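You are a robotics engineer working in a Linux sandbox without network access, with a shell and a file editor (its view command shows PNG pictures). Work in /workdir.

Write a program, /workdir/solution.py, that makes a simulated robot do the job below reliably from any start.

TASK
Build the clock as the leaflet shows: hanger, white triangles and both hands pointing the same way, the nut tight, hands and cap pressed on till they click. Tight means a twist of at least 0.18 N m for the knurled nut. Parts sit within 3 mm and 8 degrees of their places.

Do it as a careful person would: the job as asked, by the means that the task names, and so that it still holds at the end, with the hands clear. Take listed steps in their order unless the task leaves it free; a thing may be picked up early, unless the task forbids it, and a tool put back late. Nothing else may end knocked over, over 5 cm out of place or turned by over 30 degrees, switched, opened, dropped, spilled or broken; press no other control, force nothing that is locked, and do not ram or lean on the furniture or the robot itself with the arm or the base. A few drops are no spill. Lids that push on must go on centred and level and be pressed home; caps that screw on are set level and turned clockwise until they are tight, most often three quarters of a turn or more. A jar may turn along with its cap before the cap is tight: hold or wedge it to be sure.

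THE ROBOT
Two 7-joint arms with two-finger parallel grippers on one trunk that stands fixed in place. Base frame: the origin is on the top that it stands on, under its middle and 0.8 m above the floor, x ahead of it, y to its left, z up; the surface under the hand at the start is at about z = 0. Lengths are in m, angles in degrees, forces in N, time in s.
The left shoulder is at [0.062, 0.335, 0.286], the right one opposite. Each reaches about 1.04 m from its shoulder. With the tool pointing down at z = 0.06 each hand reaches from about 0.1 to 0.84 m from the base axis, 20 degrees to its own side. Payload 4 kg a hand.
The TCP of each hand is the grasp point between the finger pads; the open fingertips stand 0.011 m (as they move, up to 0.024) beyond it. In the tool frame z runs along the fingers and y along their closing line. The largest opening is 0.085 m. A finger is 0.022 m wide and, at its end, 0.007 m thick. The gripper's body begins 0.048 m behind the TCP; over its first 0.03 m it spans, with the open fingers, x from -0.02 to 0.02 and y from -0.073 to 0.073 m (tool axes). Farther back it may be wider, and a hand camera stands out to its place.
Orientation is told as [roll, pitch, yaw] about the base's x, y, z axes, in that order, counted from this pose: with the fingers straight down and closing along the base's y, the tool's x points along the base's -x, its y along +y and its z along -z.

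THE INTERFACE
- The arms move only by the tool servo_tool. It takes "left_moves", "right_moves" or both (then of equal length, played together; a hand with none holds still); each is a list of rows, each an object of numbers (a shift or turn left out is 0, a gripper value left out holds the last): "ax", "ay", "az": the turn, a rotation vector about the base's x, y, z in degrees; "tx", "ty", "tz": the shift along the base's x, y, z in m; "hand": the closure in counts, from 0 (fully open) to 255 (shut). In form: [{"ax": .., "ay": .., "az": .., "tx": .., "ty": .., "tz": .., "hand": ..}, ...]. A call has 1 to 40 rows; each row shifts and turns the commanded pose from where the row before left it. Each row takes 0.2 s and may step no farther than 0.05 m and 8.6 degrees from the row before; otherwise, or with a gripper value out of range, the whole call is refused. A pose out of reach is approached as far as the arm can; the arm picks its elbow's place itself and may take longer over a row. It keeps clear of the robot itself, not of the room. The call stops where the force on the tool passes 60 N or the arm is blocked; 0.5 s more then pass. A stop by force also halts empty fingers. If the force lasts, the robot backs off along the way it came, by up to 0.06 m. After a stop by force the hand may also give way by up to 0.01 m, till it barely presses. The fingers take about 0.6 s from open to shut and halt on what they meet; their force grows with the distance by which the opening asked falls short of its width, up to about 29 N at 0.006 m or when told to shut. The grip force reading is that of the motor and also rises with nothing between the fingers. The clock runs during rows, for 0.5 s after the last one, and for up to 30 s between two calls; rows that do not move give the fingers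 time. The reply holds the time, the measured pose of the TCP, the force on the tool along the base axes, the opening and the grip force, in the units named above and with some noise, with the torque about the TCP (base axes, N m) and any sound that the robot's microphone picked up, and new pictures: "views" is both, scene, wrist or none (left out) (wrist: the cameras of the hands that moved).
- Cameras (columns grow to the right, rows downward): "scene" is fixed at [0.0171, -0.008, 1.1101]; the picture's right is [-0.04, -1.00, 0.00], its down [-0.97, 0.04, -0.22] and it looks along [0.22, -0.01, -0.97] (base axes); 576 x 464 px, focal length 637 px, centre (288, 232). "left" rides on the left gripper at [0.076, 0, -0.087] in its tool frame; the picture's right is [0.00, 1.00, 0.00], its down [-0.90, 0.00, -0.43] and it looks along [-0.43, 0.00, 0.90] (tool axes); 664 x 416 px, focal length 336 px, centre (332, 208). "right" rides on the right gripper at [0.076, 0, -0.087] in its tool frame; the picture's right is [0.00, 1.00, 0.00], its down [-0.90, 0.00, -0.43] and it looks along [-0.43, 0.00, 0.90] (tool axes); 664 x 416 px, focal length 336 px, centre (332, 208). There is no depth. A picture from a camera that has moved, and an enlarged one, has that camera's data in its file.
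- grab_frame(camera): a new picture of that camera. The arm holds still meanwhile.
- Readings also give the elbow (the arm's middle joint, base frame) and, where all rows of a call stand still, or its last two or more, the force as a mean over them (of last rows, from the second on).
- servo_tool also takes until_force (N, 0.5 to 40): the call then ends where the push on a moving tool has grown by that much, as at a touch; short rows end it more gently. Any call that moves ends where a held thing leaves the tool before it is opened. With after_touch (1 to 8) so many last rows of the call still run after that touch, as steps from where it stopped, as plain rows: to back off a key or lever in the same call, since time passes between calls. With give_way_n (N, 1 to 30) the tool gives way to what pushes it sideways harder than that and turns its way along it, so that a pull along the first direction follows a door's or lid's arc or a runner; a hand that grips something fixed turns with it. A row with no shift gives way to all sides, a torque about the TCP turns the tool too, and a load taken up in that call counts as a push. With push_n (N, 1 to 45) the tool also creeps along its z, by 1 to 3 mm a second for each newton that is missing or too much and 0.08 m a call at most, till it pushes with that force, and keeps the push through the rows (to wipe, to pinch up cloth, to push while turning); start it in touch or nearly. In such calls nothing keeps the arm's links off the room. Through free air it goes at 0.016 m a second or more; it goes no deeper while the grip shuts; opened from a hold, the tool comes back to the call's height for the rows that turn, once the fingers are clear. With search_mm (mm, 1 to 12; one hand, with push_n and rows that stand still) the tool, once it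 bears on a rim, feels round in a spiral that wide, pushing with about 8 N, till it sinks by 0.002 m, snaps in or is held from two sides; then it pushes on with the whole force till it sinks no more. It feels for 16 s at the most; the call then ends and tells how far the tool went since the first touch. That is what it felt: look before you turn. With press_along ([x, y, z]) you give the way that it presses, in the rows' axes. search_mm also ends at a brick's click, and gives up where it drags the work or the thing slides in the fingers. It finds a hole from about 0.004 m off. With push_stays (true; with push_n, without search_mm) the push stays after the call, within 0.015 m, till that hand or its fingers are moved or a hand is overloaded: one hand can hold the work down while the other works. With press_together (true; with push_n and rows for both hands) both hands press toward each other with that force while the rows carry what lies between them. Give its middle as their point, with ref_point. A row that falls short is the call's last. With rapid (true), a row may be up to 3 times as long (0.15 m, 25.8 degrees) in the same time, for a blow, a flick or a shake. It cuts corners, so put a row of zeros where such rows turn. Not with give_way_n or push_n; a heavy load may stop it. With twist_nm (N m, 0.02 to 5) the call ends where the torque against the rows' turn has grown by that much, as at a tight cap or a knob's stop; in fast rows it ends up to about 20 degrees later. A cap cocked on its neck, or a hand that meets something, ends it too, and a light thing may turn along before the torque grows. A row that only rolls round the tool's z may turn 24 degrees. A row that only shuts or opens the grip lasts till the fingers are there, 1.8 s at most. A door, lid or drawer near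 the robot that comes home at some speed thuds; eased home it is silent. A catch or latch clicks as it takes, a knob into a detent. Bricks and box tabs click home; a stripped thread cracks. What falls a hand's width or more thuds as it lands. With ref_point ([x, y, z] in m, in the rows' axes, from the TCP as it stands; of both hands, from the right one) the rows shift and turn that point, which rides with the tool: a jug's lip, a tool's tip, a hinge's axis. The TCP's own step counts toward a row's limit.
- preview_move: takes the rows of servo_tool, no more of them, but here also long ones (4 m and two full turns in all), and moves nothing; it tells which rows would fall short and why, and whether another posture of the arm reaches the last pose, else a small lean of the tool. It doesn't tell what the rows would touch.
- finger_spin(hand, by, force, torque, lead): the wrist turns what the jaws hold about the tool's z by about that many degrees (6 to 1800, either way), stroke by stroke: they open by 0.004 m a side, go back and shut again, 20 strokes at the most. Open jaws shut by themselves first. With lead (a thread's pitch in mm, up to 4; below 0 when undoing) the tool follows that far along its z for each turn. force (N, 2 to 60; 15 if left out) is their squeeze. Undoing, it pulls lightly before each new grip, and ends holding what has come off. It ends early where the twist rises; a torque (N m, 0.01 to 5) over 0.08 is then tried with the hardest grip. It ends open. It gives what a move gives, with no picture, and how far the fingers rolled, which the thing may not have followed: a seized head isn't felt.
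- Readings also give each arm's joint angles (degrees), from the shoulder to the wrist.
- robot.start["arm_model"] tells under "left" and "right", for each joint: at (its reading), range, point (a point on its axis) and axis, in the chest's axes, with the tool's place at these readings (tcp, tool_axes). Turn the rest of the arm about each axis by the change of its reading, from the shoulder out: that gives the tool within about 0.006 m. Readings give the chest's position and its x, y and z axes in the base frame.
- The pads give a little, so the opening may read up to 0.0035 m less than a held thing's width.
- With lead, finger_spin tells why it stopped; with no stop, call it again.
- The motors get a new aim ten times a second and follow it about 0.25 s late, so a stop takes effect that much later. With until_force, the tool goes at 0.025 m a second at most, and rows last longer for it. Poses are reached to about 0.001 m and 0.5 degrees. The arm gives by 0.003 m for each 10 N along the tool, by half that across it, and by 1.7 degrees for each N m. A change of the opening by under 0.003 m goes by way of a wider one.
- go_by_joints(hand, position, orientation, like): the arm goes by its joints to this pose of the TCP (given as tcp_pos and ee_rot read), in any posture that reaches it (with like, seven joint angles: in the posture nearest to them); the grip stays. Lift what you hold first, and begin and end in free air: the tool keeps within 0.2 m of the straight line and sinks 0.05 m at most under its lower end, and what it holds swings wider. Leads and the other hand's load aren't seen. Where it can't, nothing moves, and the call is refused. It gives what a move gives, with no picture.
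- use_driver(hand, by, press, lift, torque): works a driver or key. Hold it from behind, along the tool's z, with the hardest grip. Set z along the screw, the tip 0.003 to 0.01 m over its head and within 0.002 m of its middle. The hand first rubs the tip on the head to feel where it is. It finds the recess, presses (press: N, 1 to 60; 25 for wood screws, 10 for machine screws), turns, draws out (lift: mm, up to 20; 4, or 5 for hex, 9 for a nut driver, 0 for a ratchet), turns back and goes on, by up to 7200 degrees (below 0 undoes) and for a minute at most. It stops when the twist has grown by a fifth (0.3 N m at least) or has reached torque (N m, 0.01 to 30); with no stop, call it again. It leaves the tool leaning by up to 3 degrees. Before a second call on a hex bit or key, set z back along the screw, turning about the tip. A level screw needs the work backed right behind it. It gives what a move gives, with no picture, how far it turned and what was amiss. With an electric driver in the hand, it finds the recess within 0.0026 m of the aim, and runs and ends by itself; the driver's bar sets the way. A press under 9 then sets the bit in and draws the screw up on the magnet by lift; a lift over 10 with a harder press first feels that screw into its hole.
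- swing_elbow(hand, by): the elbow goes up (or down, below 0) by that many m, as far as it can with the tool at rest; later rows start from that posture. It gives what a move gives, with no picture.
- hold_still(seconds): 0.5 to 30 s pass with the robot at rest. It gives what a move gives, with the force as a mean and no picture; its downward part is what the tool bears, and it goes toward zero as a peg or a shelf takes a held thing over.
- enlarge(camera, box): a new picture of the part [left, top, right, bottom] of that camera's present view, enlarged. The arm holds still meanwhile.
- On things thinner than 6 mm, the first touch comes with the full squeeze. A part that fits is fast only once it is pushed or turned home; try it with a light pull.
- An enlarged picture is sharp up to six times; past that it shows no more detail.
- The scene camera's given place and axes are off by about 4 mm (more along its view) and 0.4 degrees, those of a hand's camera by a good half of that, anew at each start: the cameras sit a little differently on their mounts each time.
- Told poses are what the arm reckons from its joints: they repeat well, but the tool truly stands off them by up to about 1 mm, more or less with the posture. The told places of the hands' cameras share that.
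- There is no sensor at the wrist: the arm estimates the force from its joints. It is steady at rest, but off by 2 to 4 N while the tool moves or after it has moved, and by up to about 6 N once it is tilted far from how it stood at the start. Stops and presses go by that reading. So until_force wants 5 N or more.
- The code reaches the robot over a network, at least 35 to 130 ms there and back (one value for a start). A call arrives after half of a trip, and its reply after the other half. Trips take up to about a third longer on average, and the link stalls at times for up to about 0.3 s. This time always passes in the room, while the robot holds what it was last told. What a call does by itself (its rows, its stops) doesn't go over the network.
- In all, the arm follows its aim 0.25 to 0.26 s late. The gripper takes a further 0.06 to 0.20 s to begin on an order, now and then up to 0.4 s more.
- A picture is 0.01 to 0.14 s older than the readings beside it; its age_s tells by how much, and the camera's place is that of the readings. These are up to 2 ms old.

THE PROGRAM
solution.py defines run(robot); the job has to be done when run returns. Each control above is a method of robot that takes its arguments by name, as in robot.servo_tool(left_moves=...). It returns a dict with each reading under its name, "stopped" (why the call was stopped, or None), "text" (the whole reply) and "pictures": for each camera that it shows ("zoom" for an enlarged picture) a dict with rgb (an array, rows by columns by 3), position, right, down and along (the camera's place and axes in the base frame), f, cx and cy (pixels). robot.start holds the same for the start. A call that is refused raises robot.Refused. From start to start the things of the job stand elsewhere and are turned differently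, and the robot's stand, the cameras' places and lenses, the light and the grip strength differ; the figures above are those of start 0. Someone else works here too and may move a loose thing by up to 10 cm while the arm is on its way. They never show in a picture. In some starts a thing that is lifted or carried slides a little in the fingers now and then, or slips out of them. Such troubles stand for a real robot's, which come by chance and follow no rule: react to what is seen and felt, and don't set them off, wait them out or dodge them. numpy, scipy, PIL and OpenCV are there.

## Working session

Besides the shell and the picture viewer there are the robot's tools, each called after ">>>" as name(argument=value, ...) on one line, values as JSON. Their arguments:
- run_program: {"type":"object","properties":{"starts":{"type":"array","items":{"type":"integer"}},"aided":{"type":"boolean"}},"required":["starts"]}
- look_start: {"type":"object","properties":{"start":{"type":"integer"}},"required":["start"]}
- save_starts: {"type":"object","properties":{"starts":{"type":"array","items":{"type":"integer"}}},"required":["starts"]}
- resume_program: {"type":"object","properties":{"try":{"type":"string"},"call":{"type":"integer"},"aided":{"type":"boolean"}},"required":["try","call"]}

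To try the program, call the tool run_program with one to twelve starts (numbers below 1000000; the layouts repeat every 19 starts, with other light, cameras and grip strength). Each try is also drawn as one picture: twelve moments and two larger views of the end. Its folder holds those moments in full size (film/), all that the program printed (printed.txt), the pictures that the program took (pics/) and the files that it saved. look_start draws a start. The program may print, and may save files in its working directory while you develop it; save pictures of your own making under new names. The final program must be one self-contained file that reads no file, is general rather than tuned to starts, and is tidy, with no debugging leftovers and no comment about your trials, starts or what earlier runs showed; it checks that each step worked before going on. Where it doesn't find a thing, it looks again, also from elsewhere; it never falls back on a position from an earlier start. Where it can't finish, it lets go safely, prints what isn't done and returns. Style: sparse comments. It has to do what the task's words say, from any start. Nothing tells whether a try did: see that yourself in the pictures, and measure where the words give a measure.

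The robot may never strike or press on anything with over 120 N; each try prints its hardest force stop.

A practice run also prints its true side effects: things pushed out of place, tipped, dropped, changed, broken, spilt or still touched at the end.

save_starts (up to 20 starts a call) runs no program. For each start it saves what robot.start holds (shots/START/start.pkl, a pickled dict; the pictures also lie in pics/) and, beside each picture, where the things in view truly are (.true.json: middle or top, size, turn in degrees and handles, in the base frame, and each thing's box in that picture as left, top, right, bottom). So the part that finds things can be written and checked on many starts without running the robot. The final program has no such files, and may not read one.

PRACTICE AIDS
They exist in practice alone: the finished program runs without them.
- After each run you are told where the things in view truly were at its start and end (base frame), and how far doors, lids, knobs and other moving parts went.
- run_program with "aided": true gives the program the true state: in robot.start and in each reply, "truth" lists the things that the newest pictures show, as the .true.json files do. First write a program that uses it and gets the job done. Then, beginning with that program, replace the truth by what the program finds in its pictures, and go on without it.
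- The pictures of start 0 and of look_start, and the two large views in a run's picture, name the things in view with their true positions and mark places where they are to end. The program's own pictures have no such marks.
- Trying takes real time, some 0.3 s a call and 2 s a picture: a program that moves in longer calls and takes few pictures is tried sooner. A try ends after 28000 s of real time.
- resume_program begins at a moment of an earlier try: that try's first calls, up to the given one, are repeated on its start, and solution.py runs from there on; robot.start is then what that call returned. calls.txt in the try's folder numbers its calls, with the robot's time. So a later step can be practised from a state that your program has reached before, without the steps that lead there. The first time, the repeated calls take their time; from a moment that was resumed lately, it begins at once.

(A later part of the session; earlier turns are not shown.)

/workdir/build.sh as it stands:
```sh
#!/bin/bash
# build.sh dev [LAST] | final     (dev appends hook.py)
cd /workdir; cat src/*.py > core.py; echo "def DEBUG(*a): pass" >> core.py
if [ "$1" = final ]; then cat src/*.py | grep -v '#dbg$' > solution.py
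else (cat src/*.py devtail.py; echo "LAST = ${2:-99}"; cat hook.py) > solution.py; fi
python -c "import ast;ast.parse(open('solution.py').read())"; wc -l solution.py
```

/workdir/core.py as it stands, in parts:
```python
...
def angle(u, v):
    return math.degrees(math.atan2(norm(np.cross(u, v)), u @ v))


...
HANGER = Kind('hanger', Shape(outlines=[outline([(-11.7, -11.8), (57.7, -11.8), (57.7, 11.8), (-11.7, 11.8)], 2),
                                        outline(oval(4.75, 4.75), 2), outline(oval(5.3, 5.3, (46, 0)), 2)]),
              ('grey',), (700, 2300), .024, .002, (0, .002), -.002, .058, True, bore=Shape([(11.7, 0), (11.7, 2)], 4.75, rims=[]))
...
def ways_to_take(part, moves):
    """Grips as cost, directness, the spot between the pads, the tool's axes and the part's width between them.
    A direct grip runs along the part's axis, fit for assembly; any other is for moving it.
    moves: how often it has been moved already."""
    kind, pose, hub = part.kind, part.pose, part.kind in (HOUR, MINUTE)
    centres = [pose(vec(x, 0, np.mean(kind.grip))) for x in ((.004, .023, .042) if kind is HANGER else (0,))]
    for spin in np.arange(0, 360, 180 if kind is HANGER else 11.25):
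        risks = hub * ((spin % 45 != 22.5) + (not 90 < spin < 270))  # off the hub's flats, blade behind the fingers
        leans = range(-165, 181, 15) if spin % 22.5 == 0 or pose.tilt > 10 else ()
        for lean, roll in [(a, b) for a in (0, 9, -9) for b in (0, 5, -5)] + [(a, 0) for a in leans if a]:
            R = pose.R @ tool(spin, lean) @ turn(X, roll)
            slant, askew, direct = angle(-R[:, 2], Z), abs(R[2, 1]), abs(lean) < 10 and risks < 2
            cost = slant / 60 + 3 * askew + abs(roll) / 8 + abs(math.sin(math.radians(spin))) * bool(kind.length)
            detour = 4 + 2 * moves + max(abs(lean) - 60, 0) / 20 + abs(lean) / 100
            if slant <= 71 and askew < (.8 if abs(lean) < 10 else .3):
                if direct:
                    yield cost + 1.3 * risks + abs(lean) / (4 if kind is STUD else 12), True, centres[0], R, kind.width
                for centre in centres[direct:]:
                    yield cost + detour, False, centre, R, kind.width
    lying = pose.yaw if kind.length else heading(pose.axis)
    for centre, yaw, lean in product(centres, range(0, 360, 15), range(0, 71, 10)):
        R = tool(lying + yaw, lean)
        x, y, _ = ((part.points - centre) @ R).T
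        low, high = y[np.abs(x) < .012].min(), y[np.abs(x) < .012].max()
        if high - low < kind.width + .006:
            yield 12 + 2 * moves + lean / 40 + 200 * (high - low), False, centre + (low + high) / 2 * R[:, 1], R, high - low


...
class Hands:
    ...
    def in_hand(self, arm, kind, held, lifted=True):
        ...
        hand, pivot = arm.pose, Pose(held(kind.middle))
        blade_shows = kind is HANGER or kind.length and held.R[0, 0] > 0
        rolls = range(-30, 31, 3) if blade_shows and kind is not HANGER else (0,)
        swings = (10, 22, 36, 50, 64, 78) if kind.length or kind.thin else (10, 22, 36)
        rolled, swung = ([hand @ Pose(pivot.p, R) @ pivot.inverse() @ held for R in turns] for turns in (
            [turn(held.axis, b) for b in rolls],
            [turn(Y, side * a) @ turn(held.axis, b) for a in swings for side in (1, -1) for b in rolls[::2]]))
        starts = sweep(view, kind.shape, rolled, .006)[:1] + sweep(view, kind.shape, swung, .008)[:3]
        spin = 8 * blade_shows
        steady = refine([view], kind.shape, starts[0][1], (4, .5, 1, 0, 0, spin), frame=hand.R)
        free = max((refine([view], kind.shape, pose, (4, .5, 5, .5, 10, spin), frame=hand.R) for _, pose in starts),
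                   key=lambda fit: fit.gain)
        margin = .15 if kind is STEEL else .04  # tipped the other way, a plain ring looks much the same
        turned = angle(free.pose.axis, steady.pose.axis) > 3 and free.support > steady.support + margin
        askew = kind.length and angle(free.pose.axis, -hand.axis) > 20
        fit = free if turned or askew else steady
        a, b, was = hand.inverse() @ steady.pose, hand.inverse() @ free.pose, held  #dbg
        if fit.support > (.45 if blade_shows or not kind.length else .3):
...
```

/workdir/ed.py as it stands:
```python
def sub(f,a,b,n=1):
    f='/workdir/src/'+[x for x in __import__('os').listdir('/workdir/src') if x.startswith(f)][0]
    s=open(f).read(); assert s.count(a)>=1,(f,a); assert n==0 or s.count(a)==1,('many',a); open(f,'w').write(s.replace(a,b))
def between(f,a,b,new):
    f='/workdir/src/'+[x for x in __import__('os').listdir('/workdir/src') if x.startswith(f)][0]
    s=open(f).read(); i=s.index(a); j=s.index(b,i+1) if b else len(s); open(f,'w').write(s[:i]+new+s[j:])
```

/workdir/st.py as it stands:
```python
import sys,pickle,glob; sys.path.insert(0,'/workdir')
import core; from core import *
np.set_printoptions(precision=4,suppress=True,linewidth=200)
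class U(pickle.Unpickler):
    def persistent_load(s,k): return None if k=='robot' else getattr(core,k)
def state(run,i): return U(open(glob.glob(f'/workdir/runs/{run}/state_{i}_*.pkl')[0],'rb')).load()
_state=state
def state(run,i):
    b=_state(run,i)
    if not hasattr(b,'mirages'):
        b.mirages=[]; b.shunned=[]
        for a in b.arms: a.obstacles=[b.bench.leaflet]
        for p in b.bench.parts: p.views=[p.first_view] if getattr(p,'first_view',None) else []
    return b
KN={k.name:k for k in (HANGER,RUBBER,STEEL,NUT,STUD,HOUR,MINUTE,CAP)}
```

```bash
cd /workdir && sed -n 1,330p src/f_job.py
```

```text
# ---------------------------------------------------------------- the job

SEATS = {HANGER: MOVEMENT_TOP, RUBBER: .055, STEEL: FACE_TOP, NUT: .074, HOUR: .0772, MINUTE: .088, CAP: .0985}
TIGHT_SPOTS = {STUD: FACE_TOP, HOUR: HOUR_SHAFT_TOP, MINUTE: SHAFT_TOP, CAP: SHAFT_TOP}
FLAT, CLICKING = (HANGER, RUBBER, STEEL), (HOUR, MINUTE, CAP)
NUT_TWIST, ENOUGH_TWIST, PRESS = .3, .21, 16
NUDGES = [(0, 0), (1, 0), (-1, 0), (0, 1), (0, -1), (1.8, 0), (-1.8, 0), (1, 1.3), (-1, -1.3), (-1, 1.3), (1, -1.3)]


class Builder(Hands):
    def __init__(self, robot):
        super().__init__(robot)
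        self.shaft = {}
        self.target = MOVEMENT

    def steps(self):
        return [('finding the parts', self.survey),
                ('hanger', lambda: self.stack(HANGER)),
                ('rubber washer', lambda: self.stack(RUBBER)),
                ('clearing round the movement', self.clear_the_way),
                ('face', self.fit_face),
                ('steel washer', lambda: self.stack(STEEL)),
                ('knurled nut', lambda: self.stack(NUT)),
                ('tightening the nut', self.tighten),
                ('squaring the face', self.square_face),
                *((f'stud {i + 1}', lambda hole=hole: self.plug(hole)) for i, hole in enumerate(STUD_HOLES)),
                ('hour hand', lambda: self.stack(HOUR)),
                ('minute hand', lambda: self.stack(MINUTE)),
                ('cap', lambda: self.stack(CAP)),
                ('last check', self.inspect)]

    # getting to know the bench

    def survey(self):
        self.link.move_together({arm: (at_height(arm.p, max(arm.p[2], .36)), arm.R) for arm in self.arms})
        for arm in self.arms:
            self.use(arm)
            self.bench = self.bench or Bench(self.find_movement(arm))
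            self.calibrate(arm, self.bench.frame)
            if arm is self.arms[0]:
                self.bench = Bench(self.shaft[arm])
            arm.obstacles = [self.bench.leaflet]
            for x, yaw, lean in ((.17, 0, 8), (.39, 180, 0)):
                if self.perch(arm, vec(x, .19 * arm.side, .335), [yaw], lean):
                    self.bench.clutter.carve(self.scan(arm, LOOSE), self.bench.board)
        for part in self.bench.parts: print('  part', part.kind.name, part.pose.p.round(4), round(part.pose.tilt), round(part.support, 2))  #dbg

    def find_movement(self, arm):
        for x, y, yaw in ((.37, 0, 180), (.37, .15, 180), (.37, -.12, 180), (.27, .1, 0), (.3, -.1, 0)):
            if not self.perch(arm, vec(x, y, .335), [yaw]):
                continue
            view = self.look(arm)
            for p in sorted(blobs(view, ['dark'], (1200, 5500), (.04, .1), MOVEMENT_TOP), key=lambda p: abs(p[1])):
                close = self.look(arm, p, .11)
                spins = [Pose(p, turn(Z, a)) for a in range(0, 360, 6)]
                fit = refine([close], MOVEMENT, sweep(close, MOVEMENT, spins, .02, .001)[0][1], (9, 9, 9, .3, .3, 5))
                print(f'   movement {p.round(3)} {fit.pose.p.round(3)} s{fit.support:.2f}')  #dbg
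                if fit.support > .55 and fit.gain > 25:
                    return Pose(at_height(fit.pose.p, 0), fit.pose.upright().R)
        raise Failed('the movement is nowhere to be seen')

    def calibrate(self, arm, frame):
        """Learns how the camera sits on the hand, from views of the movement from opposite sides and from above."""
        top = frame @ Pose(MOVEMENT_TOP * Z)
        views, poses = [], []
        for turned in (0, 25, -25):
            for back, yaw in ((.07, 180), (0, 180), (0, 0)):
                R = frame.R @ tool(yaw + turned)
                p = top.p + .105 * Z - back * R[:, 0]
                if self.travel(arm, p, R):
                    self.link.call('hold_still', seconds=1)
                    at_rest = arm.pose
                    view = self.look(arm, top(vec(.008, 0, .012)), .078)
                    arm.brackets.append(at_rest.inverse() @ view.told)
                    fit = refine([view], MOVEMENT, sweep(view, MOVEMENT, [top], .014)[0][1], (12, 12, 12, .3, .3, 5))
                    if fit.support > .5:
                        views.append(view)
                        poses.append(fit.pose)
            if len(views) >= 3:
                arm.mount, top = calibrate(views, MOVEMENT, poses)
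                self.shaft[arm] = Pose(at_height(top.p, 0), top.R)
                print('  mount', (arm.mount * [1e3, 1e3, 1e3, 1, 1, 1]).round(2), top.p.round(4), round(top.yaw, 2), [(b.p * 1e3).round(1) for b in arm.brackets])  #dbg
                return
        raise Failed(f'the {arm.name} camera cannot make out the movement')

    def clear_the_way(self):
        """Moves the loose parts that the face would put out of reach."""
        home = self.bench.seat(FACE_BOTTOM)
        for stand in self.stands(home.p)[:2]:
            self.scan_from(stand, LOOSE)
        for _ in range(12):
            covered = next((part for part in self.bench.parts if not part.placed and part.kind in LOOSE
                            and not self.stays_in_reach(part, home)), None)
            if covered is None:
                return
            self.move_aside(covered)

    def stays_in_reach(self, part, face):
        beside = block(face, 0, 0, .072, .105, -1, 1, True).distance(part.middle[None])[0]
        if not .012 < beside < .06:
            return beside > .012
        now, later = (plan_grasp(self.bench, self.arms, part, face=pose) for pose in (self.bench.face, face))
        return now is None or later is not None and later.cost < now.cost + 2

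    # putting parts in their places

    def stack(self, kind):
        """Puts a part over the shaft."""
        if kind in (HOUR, MINUTE):
            self.check_studs()
        self.install(kind, self.bench.seat(SEATS[kind]), lambda arm: self.see_shaft(arm) @ Pose(SEATS[kind] * Z))
        if kind in (HOUR, MINUTE):
            self.target = shaft_above(SEATS[kind] + kind.height, hub=True)

    def see_shaft(self, arm):
        top, bare = self.shaft[arm] @ Pose(MOVEMENT_TOP * Z), self.target is MOVEMENT
        view = self.look(arm, top.p + (.025 if bare else .04) * Z, .075 if bare else .04)
        start = sweep(view, self.target, [top], .008, .0003)[0][1]
        fit = refine([view], self.target, start, (3, 3, .1, 0, 0, 2 * bare), (.6, .4, .25, .2))
        print(f'   shaft {((fit.pose.p - top.p) * 1e3).round(2)} yaw {fit.pose.yaw:.2f} s{fit.support:.2f}')  #dbg
        DEBUG('shaft', view, self.target, fit)  #dbg
        if fit.support > .45:
            self.move_shaft(arm, fit.pose)
        return self.shaft[arm]

    def move_shaft(self, arm, top):
        """The movement has play in its cradle and the board can slide, so the newest sight of the shaft holds."""
        change = Pose(at_height(top.p, 0), top.R) @ self.shaft[arm].inverse()
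        self.shaft = {a: change @ pose for a, pose in self.shaft.items()}
        self.bench.frame = Pose(change(self.bench.frame.p), self.bench.frame.R)

    def plug(self, hole):
        def sight(arm):
            guess = self.bench.face @ Pose(hole)
            return self.see_hole(arm, self.bench.face, hole) or guess

        self.install(STUD, self.bench.face @ Pose(hole), sight)

    def install(self, kind, goal, sight):
        for _ in range(7):
            try:
                arm, held = self.fetch(kind, goal)
                spin = self.best_spin(arm, kind, held, goal)
                place = goal @ spin @ held.inverse()
                above = place.p + (SHAFT_TOP + .014 - goal.p[2]) * Z
                aside = place.R @ vec(-.05, .03 * bool(kind.length), 0)
                if not any(self.travel(arm, above + share * aside, place.R) for share in (1, .5)):
                    self.set_down(arm, kind, held)
                    continue
                goal = sight(arm)
                self.link.sounds.clear()
                if self.insert(arm, kind, held, goal @ spin) and self.confirm(arm, kind, goal):
                    return
            except Slipped:
                self.recover(kind)
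                if kind in CLICKING:
                    self.check_studs()
        raise Failed(f'the {kind.name} would not go into its place')

    def best_spin(self, arm, kind, held, goal):
        """How a round part is best turned about its axis for putting it in."""
        solids, options = self.bench.things(), []
        for spin in range(0, 360, 360 if kind.length else 15):
            spin = Pose(0 * Z, turn(Z, spin))
            place = goal @ spin @ held.inverse()
            cost = sum(effort(arm, place.p + d, place.R)[0] for d in (0 * Z, .05 * Z - .05 * place.R[:, 0]))
            cost += min(5, crowding(self.bench, solids, Pose(place.p + .005 * Z, place.R), kind.width + .008, goal.p))
            if kind is NUT:
                cost += abs(wrap(place.yaw - self.first_stroke(arm))) / 20
            options.append((cost, spin))
        return min(options, key=lambda o: o[0])[1]

    def insert(self, arm, kind, held, goal):
        """Lowers the held part and lets go; if it catches, tries again a little to one side.
        False if it had to be set down instead."""
        entry = TIGHT_SPOTS.get(kind, BUSH_TOP)
        for tries, nudge in enumerate(NUDGES):
            held = self.in_hand(arm, kind, held)
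            place = goal @ held.inverse()
            tips = held.local(tip_length(kind.width) * Z)
            corner = tips[2] - .011 * abs(held.axis[0]) - .014 * abs(held.axis[1])
            if (angle(-place.axis, Z) > 16 or abs(tips[0]) > .012 or tips[2] > kind.grip[1] + .001
                    or (corner if kind is STUD else tips[2]) < kind.tips - .004):
                break
            p = place.p + place.R @ vec(*nudge, 0) / 1000
            if not tries:
                self.line_up(arm, kind, Pose(p, place.R), goal)
            self.check_grip(arm)
            lowest = p[2] + max(0, -tips[2]) * (kind in (HANGER, STEEL))
            threaded = creep({arm: Pose(p + (entry + .0015 - goal.p[2]) * Z, place.R)})
            if threaded:
                off = arm.p - p  #dbg
                threaded = arm.stir_down(np.clip(corner - .0018, .003, .005) if kind is STUD else .005, .0008)
                print(f'   stir from {(off[:2] * 1e3).round(2)} to {(arm.p - p + goal.p - entry * Z)[2] * 1e3:.1f} F {arm.force} gap {arm.gap} corner {corner * 1e3:.1f} {threaded}')  #dbg
                if threaded and kind in (HOUR, MINUTE):
                    self.point(arm, kind, held, goal)
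                if kind is not STUD:
                    way = arm.aim[2] - lowest
                    arm.touch_down(-(way + .002) * Z, expected=way - .0015)
            short = arm.p[2] - lowest
            print(f'   insert {nudge} short {short * 1e3:.1f} rise {(lowest - p[2]) * 1e3:.1f} off {((arm.p - p)[:2] * 1e3).round(2)} F {arm.force} gap {arm.gap} {self.link.sounds}')  #dbg
            down = threaded if kind is STUD else short < .0025  # a stud drops the rest of the way: a push tips the clock
            if kind in CLICKING and (down or self.clicked(kind)):
                self.press_on(arm, kind, p[2])
            elif down and kind is NUT and angle(-place.axis, Z) < 3:
                self.spin_nut(arm, 360)
            hung = kind in FLAT and short + goal.p[2] < BUSH_TOP + .005 and tries >= (kind is not RUBBER) * 2
            if down or hung or self.clicked(kind) or arm.gap < arm.least_gap:
                self.let_go(arm, kind.width + .009, at_height(arm.aim, .15))
                return True
            arm.line(at_height(arm.aim, p[2] + entry + .009 - goal.p[2]), step=.001 if kind is STUD else .01)
        hole = (arm.pose @ held).p
        if kind in FLAT and tries and hole[2] < SHAFT_TOP - .003:
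            self.let_go(arm, kind.width + .009, at_height(arm.aim, .15))
            return True
        arm.line(at_height(arm.aim, max(arm.aim[2], place.p[2] + SHAFT_TOP + .014 - goal.p[2])))
        self.set_down(arm, kind, held)
        return False

    def line_up(self, arm, kind, place, goal):
        """Brings the part over its place; a stud goes in from outside if the minute hand is in its way."""
        blades = [s for part in self.bench.parts if part.placed and part.kind is MINUTE for s in part.solids()]
        aside = .016 * self.bench.frame.R[:, 0] * (distance(blades, at_height(goal.p, SEATS[MINUTE])[None])[0] < .007)
        arm.line(at_height(place.p + aside * (kind is STUD), arm.aim[2]), place.R)
        arm.trim()
        if kind is STUD and norm(aside):
            arm.line(at_height(arm.aim, place.p[2] + FACE_TOP + .003 - goal.p[2]), step=.01)
            arm.shift(-aside, step=.005)
        elif TIGHT_SPOTS.get(kind, BUSH_TOP) < SHAFT_TOP and kind is not STUD:
            creep({arm: Pose(place.p + (SHAFT_TOP + .008 - goal.p[2]) * Z, place.R)}, steps=[0])

    def point(self, arm, kind, held, goal):
        """Turns a clock hand on the shaft to point the right way, while it still can: once clicked it is fixed."""
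        for _ in range(3):
            held = self.in_hand(arm, kind, held, lifted=False)
            hand = arm.pose @ held
            error = wrap(goal.yaw - hand.yaw)
            print(f'   pointing off by {error:.1f}')  #dbg
            if abs(error) < 1.5:
                return
            arm.line(hand.p + turn(Z, error) @ (arm.aim - hand.p), turn(Z, error) @ arm.aim_R)

    def clicked(self, kind):
        return kind in CLICKING and any('snap' in sound or 'click' in sound for sound in self.link.sounds)

    def press_on(self, arm, kind, seat):
        """Presses until the part clicks. The push stays: a clock that is lifted and dropped throws its studs."""
        level = min(arm.p[2], seat)
        arm.trim()
        for depth in (.0015, .003, .0045):
            arm.line(at_height(arm.aim, level - depth), step=.001)
            print(f'   press {depth} at {(arm.p[2] - seat) * 1e3:.1f} F {arm.force} {self.link.sounds}')  #dbg
            if self.clicked(kind):
                return

    def press_home(self, arm, kind, pose):
        """Presses with the fingertips on top of a part that is on the shaft, then eases off."""
        gap = .0075 * (kind is not CAP)
        arm.set_gap(gap)
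        R = align(arm.aim_R[:, 2], -Z) @ arm.aim_R
        top = pose.p + (kind.height + tip_length(gap)) * Z
        if self.travel(arm, at_height(top, .16), R):
            creep({arm: Pose(top + .005 * Z, R)}, steps=(.012, .005, 0))
            free = arm.force[2]
            for depth in np.arange(.001, .0111, .002):
                arm.line(at_height(arm.aim, top[2] - depth), step=.001)
                print(f'   home {depth:.3f} at {(arm.p[2] - top[2]) * 1e3:.1f} F {arm.force} {self.link.sounds}')  #dbg
                if arm.force[2] - free > PRESS or kind is not CAP and self.clicked(kind):
                    break
            arm.shift((depth + .005) * Z, step=.001)
        arm.line(at_height(arm.aim, .15))
        arm.set_gap(kind.width + .015)

    def seated(self, arm, kind, goal):
        """Looks whether the part lies level and fully down in its place; if so, gives its pose."""
        view = self.look(arm, goal(kind.middle + kind.length / 3 * X), .05 + .7 * kind.length)
        fits, spin, play = {}, 4 * bool(kind.length), .9 if kind.thin else .5
        turns = range(-40, 41, 2) if kind in (HOUR, MINUTE) else range(-2 * spin, 2 * spin + 1, 2)
        for lift in (0, .004, .008, .012, .02) + (-.0015, -.003) * (kind is NUT):
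            poses = [Pose(goal.p + lift * Z, goal.R @ turn(Z, a)) for a in turns]
            fits[lift] = refine([view], kind.shape, sweep(view, kind.shape, poses, play / 1000, .0003)[0][1],
                                (play, play, .3, .3, .3, spin), (1, .8, .6, .4, .25, .25))
        lift = max(fits, key=lambda lift: fits[lift].support + .08 * (lift <= 0))
        fit = fits[lift]
        off, askew = goal.local(fit.pose.p), wrap(fit.pose.yaw - goal.yaw)
        print(f'  seated {kind.name} off {(off * 1e3).round(1)} yaw {askew:.1f} tilt {fit.pose.tilt:.1f}', np.round([f.support for f in fits.values()], 2))  #dbg
        DEBUG('seated', view, kind.shape, fit)  #dbg
        down = lift <= .004 * (kind in (STEEL, STUD))
        if down and fit.support > .4 and norm(off[:2]) < .003 and (kind is not HANGER or abs(askew) < 6):
            return fits[min(lift, 0)].pose

    def look_down_on(self, arm, kind, goal):
        """Sees whether a part is seated, if need be from a second side."""
        above = at_height(goal(kind.middle + kind.length / 3 * X), max(goal.p[2] + .075, .145))
        arm.line(above + .012 * arm.aim_R[:, 0] * (1, 1, 0))
        if pose := self.seated(arm, kind, goal):
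            return pose
        R = arm.aim_R
        if self.perch(arm, above + .01 * Z, heading(-R[:, 0]) + vec(90, -90)):
            pose = self.seated(arm, kind, goal)
            if not pose:
                self.travel(arm, above, R)
        return pose

    def tamp(self, arm, kind, goal):
        """Works a flat part that hangs on the bush down, with a fingertip on either side of the shaft."""
        arm.set_gap(.0115)
        R = align(arm.aim_R[:, 2], -Z) @ arm.aim_R
        over = at_height(goal.p, BUSH_TOP + kind.height + .003 + tip_length(.0115))
        way = BUSH_TOP + .003 - goal.p[2]
        if self.travel(arm, at_height(over, .16), R):
            for radius in (.0014, .0007, .002):
                creep({arm: Pose(over, R)}, steps=(.012, .006, .003, 0))
                arm.stir_down(.007, radius)
                arm.touch_down(at_height(arm.aim, over[2] - way - .001) - arm.aim, 8)
                print(f'   tamp {radius} short {(arm.p[2] - over[2] + way) * 1e3:.1f} F {arm.force}')  #dbg
                if arm.p[2] < over[2] - way + .003:
                    break
        arm.line(at_height(arm.aim, .15))
        arm.set_gap(kind.width + .015)

    def confirm(self, arm, kind, goal):
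        pose = self.look_down_on(arm, kind, goal)
        if not pose and kind in FLAT:
            self.tamp(arm, kind, goal)
            pose = self.look_down_on(arm, kind, goal)
        if self.clicked(kind):
            pose = pose or goal
        if pose and (kind is CAP or kind in CLICKING and not self.clicked(kind)):
```

```bash
cd /workdir && sed -n 331,640p src/f_job.py
```

```text
            self.press_home(arm, kind, pose)
            if not self.clicked(kind):
                print(f'the {kind.name} is pressed home, but no click was heard')
            pose = self.look_down_on(arm, kind, goal) or (pose if self.clicked(kind) else None)
        if pose:
            self.note(Part(kind, pose, placed=True))
            return True
        view = self.look(arm, goal(kind.middle) + .008 * Z, .07 + kind.length)
        fit = self.recognise(view, kind, goal(kind.middle) + .008 * Z, .025)
        part = Part(kind, fit.pose, fit.support, views=[view])
        print(f'  lies at {fit.pose.p.round(4)} t{fit.pose.tilt:.0f} s{fit.support:.2f}')  #dbg
        if fit.support > .5 and self.bench.could_rest(part):
            part.placed = kind is NUT and self.bench.on_shaft(part.middle) and part.pose.p[2] < BUSH_TOP
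            self.note(part)
        return part.placed

    def check_studs(self):
        """Puts back any stud that has jumped out of its hole."""
        bench = self.bench
        for _ in range(4):
            arm = self.use(min(self.arms, key=lambda arm: arm.parked))
            arm.set_gap(.085)
            self.see_face(arm)
            empty = STUD_HOLES
            for yaws in ((35, -35, 145, 215), (90, -90), (180, 0)):
                if empty and self.perch(arm, at_height(bench.frame.p, .19), bench.frame.yaw + vec(*yaws)):
                    empty = [hole for hole in empty if not self.seated(arm, STUD, bench.face @ Pose(hole))]
            if not empty:
                return
            for hole in empty:
                bench.parts = [part for part in bench.parts if norm(part.pose.p - bench.face(hole)) > .01]
            for hole in empty:
                self.plug(hole)
        raise Failed('a stud will not stay in its hole')

    def inspect(self):
        self.check_studs()
        pointing = {part.kind.name: part.pose for part in self.bench.parts if part.kind.length}
        for name, pose in (pointing | {'face': self.bench.face}).items():
            if abs(error := wrap(pose.yaw - self.bench.frame.yaw)) > 8:
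                raise Failed(f'the {name} points {error:.0f} degrees off')

    # the face

    def see_face(self, arm):
        """Finds the face from above, first near where it was and then farther off."""
        bench = self.bench
        for height, span, radius, spins in ((.24, .19, .015, range(-18, 19, 3)), (.36, .5, .13, range(0, 360, 6))):
            if not self.perch(arm, at_height(bench.face.p, height), bench.frame.yaw + vec(0, 180, 25, 155)):
                continue
            view = self.look(arm, bench.face.p, span)
            levels = [bench.face.p[2]] if radius < .1 else (FACE_BOTTOM, BOARD_TOP)
            fits = []
            for z in levels:
                poses = [Pose(at_height(bench.face.p, z), turn(Z, bench.face.yaw + a)) for a in spins]
                fits += [refine([view], FACE, pose, (5, 5, .2, .1, .1, 4), (3, 2, 1.5, 1, .6, .5))
                         for _, pose in sweep(view, FACE, poses, radius, .001 + radius / 80)[:3]]
            fit = max(fits, key=lambda f: f.gain)
            print(f'  face {fit.pose.p.round(4)} yaw {fit.pose.yaw:.2f} s{fit.support:.2f}')  #dbg
            DEBUG('face', view, FACE, fit)  #dbg
            if fit.support > .6:
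                bench.face = fit.pose.upright()
                return bench.face
        raise Failed('the face is nowhere to be seen')

    def clasp_pose(self, arm, face, out=0.0):
        """The half-open fingers as a V round one end of the face."""
        low = max(face.p[2] - .007, BOARD_TOP + .001) + tip_length(.04)
        return Pose(at_height(face(vec(0, arm.side * (.112 + out), 0)), low), face.R @ tool(-90 * arm.side))

    def see_hole(self, arm, face, hole):
        """The pose of one of the face's stud holes, or None if it isn't near where it should be."""
        guess, patch = face @ Pose(hole), face_patch(hole)
        view = self.look(arm, guess.p + .006 * Z, .055)
        near = refine([view], patch, sweep(view, patch, [guess], .008, .0004)[0][1], (2, 2, .1, 0, 0, .5))
        fit = refine([view], HOLE, near.pose, (1, 1, .1, 0, 0, 0), (.5, .4, .3, .2))
        print(f'   hole {arm.name} {((near.pose.p - guess.p) * 1e3).round(2)} s{near.support:.2f} {((fit.pose.p - near.pose.p) * 1e3).round(2)} s{fit.support:.2f}')  #dbg
        DEBUG('hole', view, patch, Fit(fit.pose, fit.support))  #dbg
        return None if near.support < .45 else fit.pose if fit.support > .6 else near.pose

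    def fit_face(self):
        bench = self.bench
        for _ in range(4):
            face = self.see_face(self.use(self.arms[0]))
            home = bench.seat(FACE_BOTTOM)
            if norm(face.p - home.p) < .003 and abs(wrap(face.yaw - home.yaw)) < 15:
                self.target = shaft_above(.075)
                return
            if self.clasp(face):
                self.carry_face(face)
        raise Failed('the face would not go onto the shaft')

    def clasp(self, face):
        for arm in self.arms:
            arm.set_gap(.04)
            wide = self.clasp_pose(arm, face, .009)
            if not self.travel(arm, at_height(wide.p, .14), wide.R):
                raise Failed('the face lies where the two hands cannot clasp it')
        ends = {arm: self.see_hole(arm, face, .088 * arm.side * Y) for arm in self.arms}
        if not all(ends.values()):
            return False
        own = {arm: Pose(face.p + (end.p - face(.088 * arm.side * Y)) * (1, 1, 0), face.R) for arm, end in ends.items()}
        creep({arm: self.clasp_pose(arm, own[arm], .009) for arm in own}, steps=(.022, 0))
        before = {arm: arm.force for arm in own}
        for squeeze in (.003, .004, .005, .006):
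            poses = {arm: self.clasp_pose(arm, own[arm], -squeeze) for arm in own}
            self.link.move_together({arm: (pose.p, pose.R) for arm, pose in poses.items()}, .003)
            force = np.mean([arm.side * (arm.force - before[arm]) @ face.R[:, 1] for arm in own])
            print(f'   squeeze {squeeze} {force:.1f}', [arm.force - before[arm] for arm in own])  #dbg
            if force > 8:
                break
        return True

    def move_face(self, face, to):
        """Takes the clasped face from one pose to another, turning it in small steps."""
        swing = wrap(to.yaw - face.yaw)
        stops = [Pose(face.p + t * (to.p - face.p), turn(Z, t * swing) @ face.R)
                 for t in np.linspace(0, 1, math.ceil(abs(swing) / 8) + 2)]
        for before, stop in zip(stops, stops[1:]):
            change = stop @ before.inverse()
            self.link.move_together({arm: (change(arm.aim), change.R @ arm.aim_R) for arm in self.arms}, .02)
        return to

    def unclasp(self):
        outward = {arm: arm.aim + .014 * arm.aim_R[:, 0] for arm in self.arms}
        self.link.move_together({arm: (p, arm.aim_R) for arm, p in outward.items()}, .004)
        self.link.move_together({arm: (at_height(p, .16), arm.aim_R) for arm, p in outward.items()})

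    def carry_face(self, face):
        arms, grip_z = self.arms, np.mean([arm.p[2] for arm in self.arms]) - face.p[2]
        home = self.bench.seat(SHAFT_TOP + .009)
        for stop in (Pose(at_height(face.p, home.p[2]), face.R), home):
            face = self.move_face(face, stop)
        across, shifts = home.R[:, 1], {}
        for arm in arms:
            end = self.see_hole(arm, face, .088 * arm.side * Y) or face @ Pose(.088 * arm.side * Y)
            shifts[arm] = (self.shaft[arm].p + .088 * arm.side * across - end.p) * (1, 1, 0)
        common = np.mean([shift @ across for shift in shifts.values()])
        shifts = {arm: shift + across * (common - shift @ across) for arm, shift in shifts.items()}
        print('   shifts', [(s * 1e3).round(2) for s in shifts.values()])  #dbg
        self.lower_face({arm: arm.p + shifts[arm] for arm in arms}, across, grip_z)
        self.unclasp()
        self.bench.face = Pose(at_height(home.p, FACE_BOTTOM), home.R)

    def lower_face(self, places, across, grip_z):
        """places: where the hands must be, seen from above, for the face's hole to be over the shaft."""
        arms = self.arms
        for nudge in NUDGES:
            wanted = {arm: p + vec(*nudge, 0) / 1000 for arm, p in places.items()}
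            for z in ((SHAFT_TOP + .004, BUSH_TOP + .008) if nudge == NUDGES[0] else ()) + (BUSH_TOP + .005, BUSH_TOP + .0015):
                errors = {arm: wanted[arm] - arm.p for arm in arms}
                common = np.mean([e @ across for e in errors.values()])
                self.link.move_together({arm: (at_height(arm.aim + .85 * (e + across * (common - e @ across)), z + grip_z),
                                               arm.aim_R) for arm, e in errors.items()}, .01)
            for _ in range(2):
                self.link.move_together({arm: (at_height(arm.aim, FACE_BOTTOM - .002 + grip_z), arm.aim_R) for arm in arms},
                                        until_force=6)
                short = np.mean([arm.p[2] for arm in arms]) - grip_z - FACE_BOTTOM
                print(f'   lower {nudge} short {short * 1e3:.1f}', [((arm.p - wanted[arm])[:2] * 1e3).round(2) for arm in arms], [arm.force for arm in arms])  #dbg
                if short < .002:
                    return
                if abs(short + FACE_BOTTOM - BUSH_TOP) < .003:
                    break
            self.link.move_together({arm: (at_height(arm.aim, BUSH_TOP + .008 + grip_z), arm.aim_R) for arm in arms})

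    # the nut

    def first_stroke(self, arm):
        """The tool's yaw from which a stroke swings the camera round the side that faces away from the other arm."""
        return self.bench.frame.yaw + (100 if arm.side > 0 else 20)

    def spin_nut(self, arm, by, force=15, twist=NUT_TWIST):
        """Gives the twist at which the nut stalled, or 0 if it still turns."""
        reply = self.link.call('finger_spin', hand=arm.name, by=by, force=force, torque=twist, lead=1)
        print('   spin', re.findall(r'fingers rolled.*', reply['text'], re.S), arm.p, round(arm.pose.yaw), self.link.sounds[-2:])  #dbg
        arm.sync()
        why = reply['stopped'] or ''
        return twist if 'torque asked' in why else max(map(float, re.findall(r'(\d\.\d+) N m', why)), default=0)

    def brace_pose(self, arm, lean, out, yaw):
        """The open fingers as a V round one end of the face, leaning away from the shaft."""
        face = Pose(at_height(self.shaft[arm].p, FACE_BOTTOM), turn(Z, yaw))
        R = face.R @ tool(-90 * arm.side, -lean)
        corner = face(vec(0, arm.side * (.0918 - .007 * math.tan(math.radians(lean)) + out), -.007))
        return Pose(corner - R @ vec(-.011, 0, tip_length(.07)), R)

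    def brace(self, arm, lean):
        """Takes the face as it lies and turns it a little past its place, for the nut will drag it back."""
        arm.set_gap(.07)
        wide, snug = (self.brace_pose(arm, lean, out, self.bench.face.yaw) for out in (.014, -.0015))
        if not (self.travel(arm, wide.p + .075 * Z, wide.R) and arm.line(wide.p) and arm.line(snug.p, step=.002)):
            raise Failed('the face cannot be held')
        ahead = self.brace_pose(arm, lean, -.0015, self.bench.frame.yaw + 2)
        arm.line(ahead.p, ahead.R, .002)

    def unbrace(self, arm):
        arm.shift(.012 * arm.side * self.bench.face.R[:, 1], step=.004)
        arm.shift(.075 * Z)

    def see_nut(self, arm, nut):
        """From straight above the shaft; the nut's height shows because the camera looks at a slant."""
        foot = self.see_shaft(arm).p
        view = self.look(arm, at_height(foot, nut.middle[2]), .05)
        heights = [Pose(at_height(foot, z)) for z in np.arange(.064, .0791, .001)]
        fit = max((refine([view], NUT.shape, pose, (.5, .5, 2, .2, .2, 0))
                   for _, pose in sweep(view, NUT.shape, heights, .001, .0004)[:3]), key=lambda f: f.gain)
        print(f'   nut {fit.pose.p.round(4)} s{fit.support:.2f}')  #dbg
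        DEBUG('nut', view, NUT.shape, fit)  #dbg
        if fit.support > .4:
            nut.pose = fit.pose

    def reach_nut(self, arm, nut):
        arm.set_gap(.036)
        R = tool(self.first_stroke(arm) - 180)
        if not self.travel(arm, at_height(self.shaft[arm].p, .15), R):
            raise Failed('the nut is out of reach')
        self.see_nut(arm, nut)
        creep({arm: Pose(at_height(self.shaft[arm].p, nut.pose.p[2] + .002 + tip_length(NUT.width)), R)}, steps=(.012, .004, 0))

    def choose_holder(self):
        options = []
        for arm in self.arms:
            for lean in (33, 28, 23, 18, 13):
                pose = self.brace_pose(arm, lean, 0, self.bench.frame.yaw)
                options += [(strain + (33 - lean) / 12 - .5 * arm.parked, arm, lean)
                            for strain, _ in arm.postures(pose.p, pose.R)]
        if not options:
            raise Failed('no hand can hold the face')
        return min(options, key=lambda o: o[0])[1:]

    def screw_down(self, arm):
        """Turns the nut until it stalls and a second try with the hardest grip bears that out; gives the twist."""
        stalls, level = [], arm.p[2]
        for _ in range(7):
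            if (twist := self.spin_nut(arm, 1800)) >= ENOUGH_TWIST:
                stalls.append(twist)
                if len(stalls) > 1 or self.spin_nut(arm, 40, 60, ENOUGH_TWIST):
                    break
            level = max(level - .002, FACE_TOP + .004 + tip_length(NUT.width))
            if arm.p[2] > level + .001:
                arm.line(at_height(arm.aim, level), step=.003)
        return max(stalls, default=0)

    def tighten(self):
        """One hand keeps the face from turning along while the other spins the nut."""
        nut = next(part for part in self.bench.parts if part.kind is NUT)
        holder, lean = self.choose_holder()
        print('  holder', holder.name, lean)  #dbg
        for _ in range(3):
            arm = self.use(self.other(holder))
            self.see_face(arm)
            self.reach_nut(arm, nut)
            arm.set_gap(NUT.width - NUT.squeeze)
            self.brace(holder, lean)
            twist = self.screw_down(arm)
            self.unbrace(holder)
            arm.line(at_height(arm.aim, .15))
            self.see_nut(arm, nut)
            if twist and nut.pose.p[2] < FACE_TOP + .005:
                print(f'the nut is tight at about {twist} N m')
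                return
        raise Failed('the nut would not go tight')

    def square_face(self):
        """Turns the face back with both hands if the nut has dragged it along."""
        for allowed in (3, 3.5, 4.5, 6):
            face = self.see_face(self.use(self.nearest_arm(self.bench.face.p)))
            error = wrap(face.yaw - self.bench.frame.yaw)
            if abs(error + .7) < allowed:
                return
            if self.clasp(face):
                self.move_face(face, Pose(face.p, turn(Z, -error - np.sign(error)) @ face.R))
                self.unclasp()
        raise Failed('the face will not point the right way')

    def stand_clear(self):
        """Puts down whatever is still held and takes both hands away."""
        for arm in self.arms:
            arm.sync()
            if not arm.parked:
                arm.line(at_height(arm.p, max(arm.p[2], .16)))
        for arm in self.arms:
            if len(arm.load):
                with suppress(Failed):
                    self.set_down(arm, *arm.holding)
            self.park(arm)


def run(robot):
    builder = Builder(robot)
    steps = builder.steps()
    for done, (name, step) in enumerate(steps):
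        try:
            step()
        except Exception as failure:
            print(f'{failure}; not done:', ', '.join(name for name, _ in steps[done:]))
            break
        print('done:', name)
    builder.stand_clear()
```

```bash
cd /workdir && python - <<'E'
from ed import *
sub('d_bench',"    for spin in np.arange(0, 360, 180 if kind is HANGER else 11.25):\n","    for spin in np.arange(0, 360, 180 if kind is HANGER else 11.25).tolist():\n")
sub('d_bench',"slant, askew, direct = angle(-R[:, 2], Z), abs(R[2, 1]), abs(lean) < 10 and risks < 2","slant, askew, direct = angle(-R[:, 2], Z), abs(R[2, 1]), abs(lean) < 10 and risks < 2")
sub('e_hands',"        spin = 8 * blade_shows\n","        spin = 8 if blade_shows else 0\n")
E
./build.sh dev && python lint.py core.py | head -30; cat t_mc.py; (time python t_mc.py 035_start133:8 30) 2>&1 | tail -45
```

```text
2366 solution.py
undefined {'sys'}
unused {'run'} set()
self attrs unknown set()
long [481, 496, 847, 949, 1102, 1130, 1147, 1277, 1410, 1459, 1890, 2167, 2170, 2173, 2235]
from st import *
import time
rng=np.random.default_rng(int(sys.argv[3]) if len(sys.argv)>3 else 0)
run,step=sys.argv[1].split(':'); b=state(run,int(step)); bench=b.bench; N=int(sys.argv[2])
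bench.parts=[p for p in bench.parts if p.placed]
cases=[(STUD,90),(STUD,47),(STUD,180),(CAP,90),(CAP,0),(CAP,180),(HOUR,0),(MINUTE,0),(HOUR,180),(NUT,0),(STEEL,0)] if int(step)>4 else [(HANGER,0),(RUBBER,0)]
for kind,tilt in cases:
    res=[];bad=[];t0=time.time()
    while len(res)<N:
        R=turn(Z,rng.uniform(0,360))@turn(Y,tilt); c=bench.frame(vec(rng.uniform(-.14,.14),rng.uniform(-.15,.15),0))
        p=c-R@kind.middle; p[2]=BOARD_TOP-(kind.points@R[2]).min(); part=Part(kind,Pose(p,R))
        if distance(bench.things()+bench.floors()[2:],part.points).min()<.0003: continue
        g=plan_grasp(bench,b.arms,part,bench.seat(.07))
        res.append('x' if g is None else 'D' if g.direct else 'n' if g.width==kind.width else 'r')
        if g is None: bad.append((bench.frame.local(c)[:2]*1e3).round().astype(int).tolist())
    print(kind.name,tilt,{k:res.count(k) for k in 'Dnrx'},bad,f'{(time.time()-t0)/N:.1f}s',flush=True)
stud 90 {'D': 0, 'n': 22, 'r': 5, 'x': 3} [[64, 13], [52, 45], [-11, 77]] 0.6s
stud 47 {'D': 8, 'n': 19, 'r': 2, 'x': 1} [[0, 73]] 1.6s
stud 180 {'D': 0, 'n': 26, 'r': 3, 'x': 1} [[1, 76]] 2.3s
cap 90 {'D': 0, 'n': 23, 'r': 5, 'x': 2} [[24, 70], [55, 59]] 0.5s
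cap 0 {'D': 21, 'n': 6, 'r': 2, 'x': 1} [[65, 20]] 1.5s
cap 180 {'D': 0, 'n': 27, 'r': 0, 'x': 3} [[23, 71], [52, 26], [63, -7]] 2.1s
hour hand 0 {'D': 25, 'n': 5, 'r': 0, 'x': 0} [] 1.5s
minute hand 0 {'D': 23, 'n': 4, 'r': 0, 'x': 3} [[23, 81], [58, 14], [51, -29]] 1.6s
hour hand 180 {'D': 0, 'n': 28, 'r': 0, 'x': 2} [[-1, -77], [5, 73]] 2.6s
knurled nut 0 {'D': 28, 'n': 1, 'r': 0, 'x': 1} [[55, -19]] 1.9s
steel washer 0 {'D': 24, 'n': 0, 'r': 0, 'x': 6} [[-67, -2], [73, -46], [-56, -10], [4, -80], [7, -112], [-1, 90]] 2.6s

real	9m24.770s
user	9m24.411s
sys	0m0.100s
```

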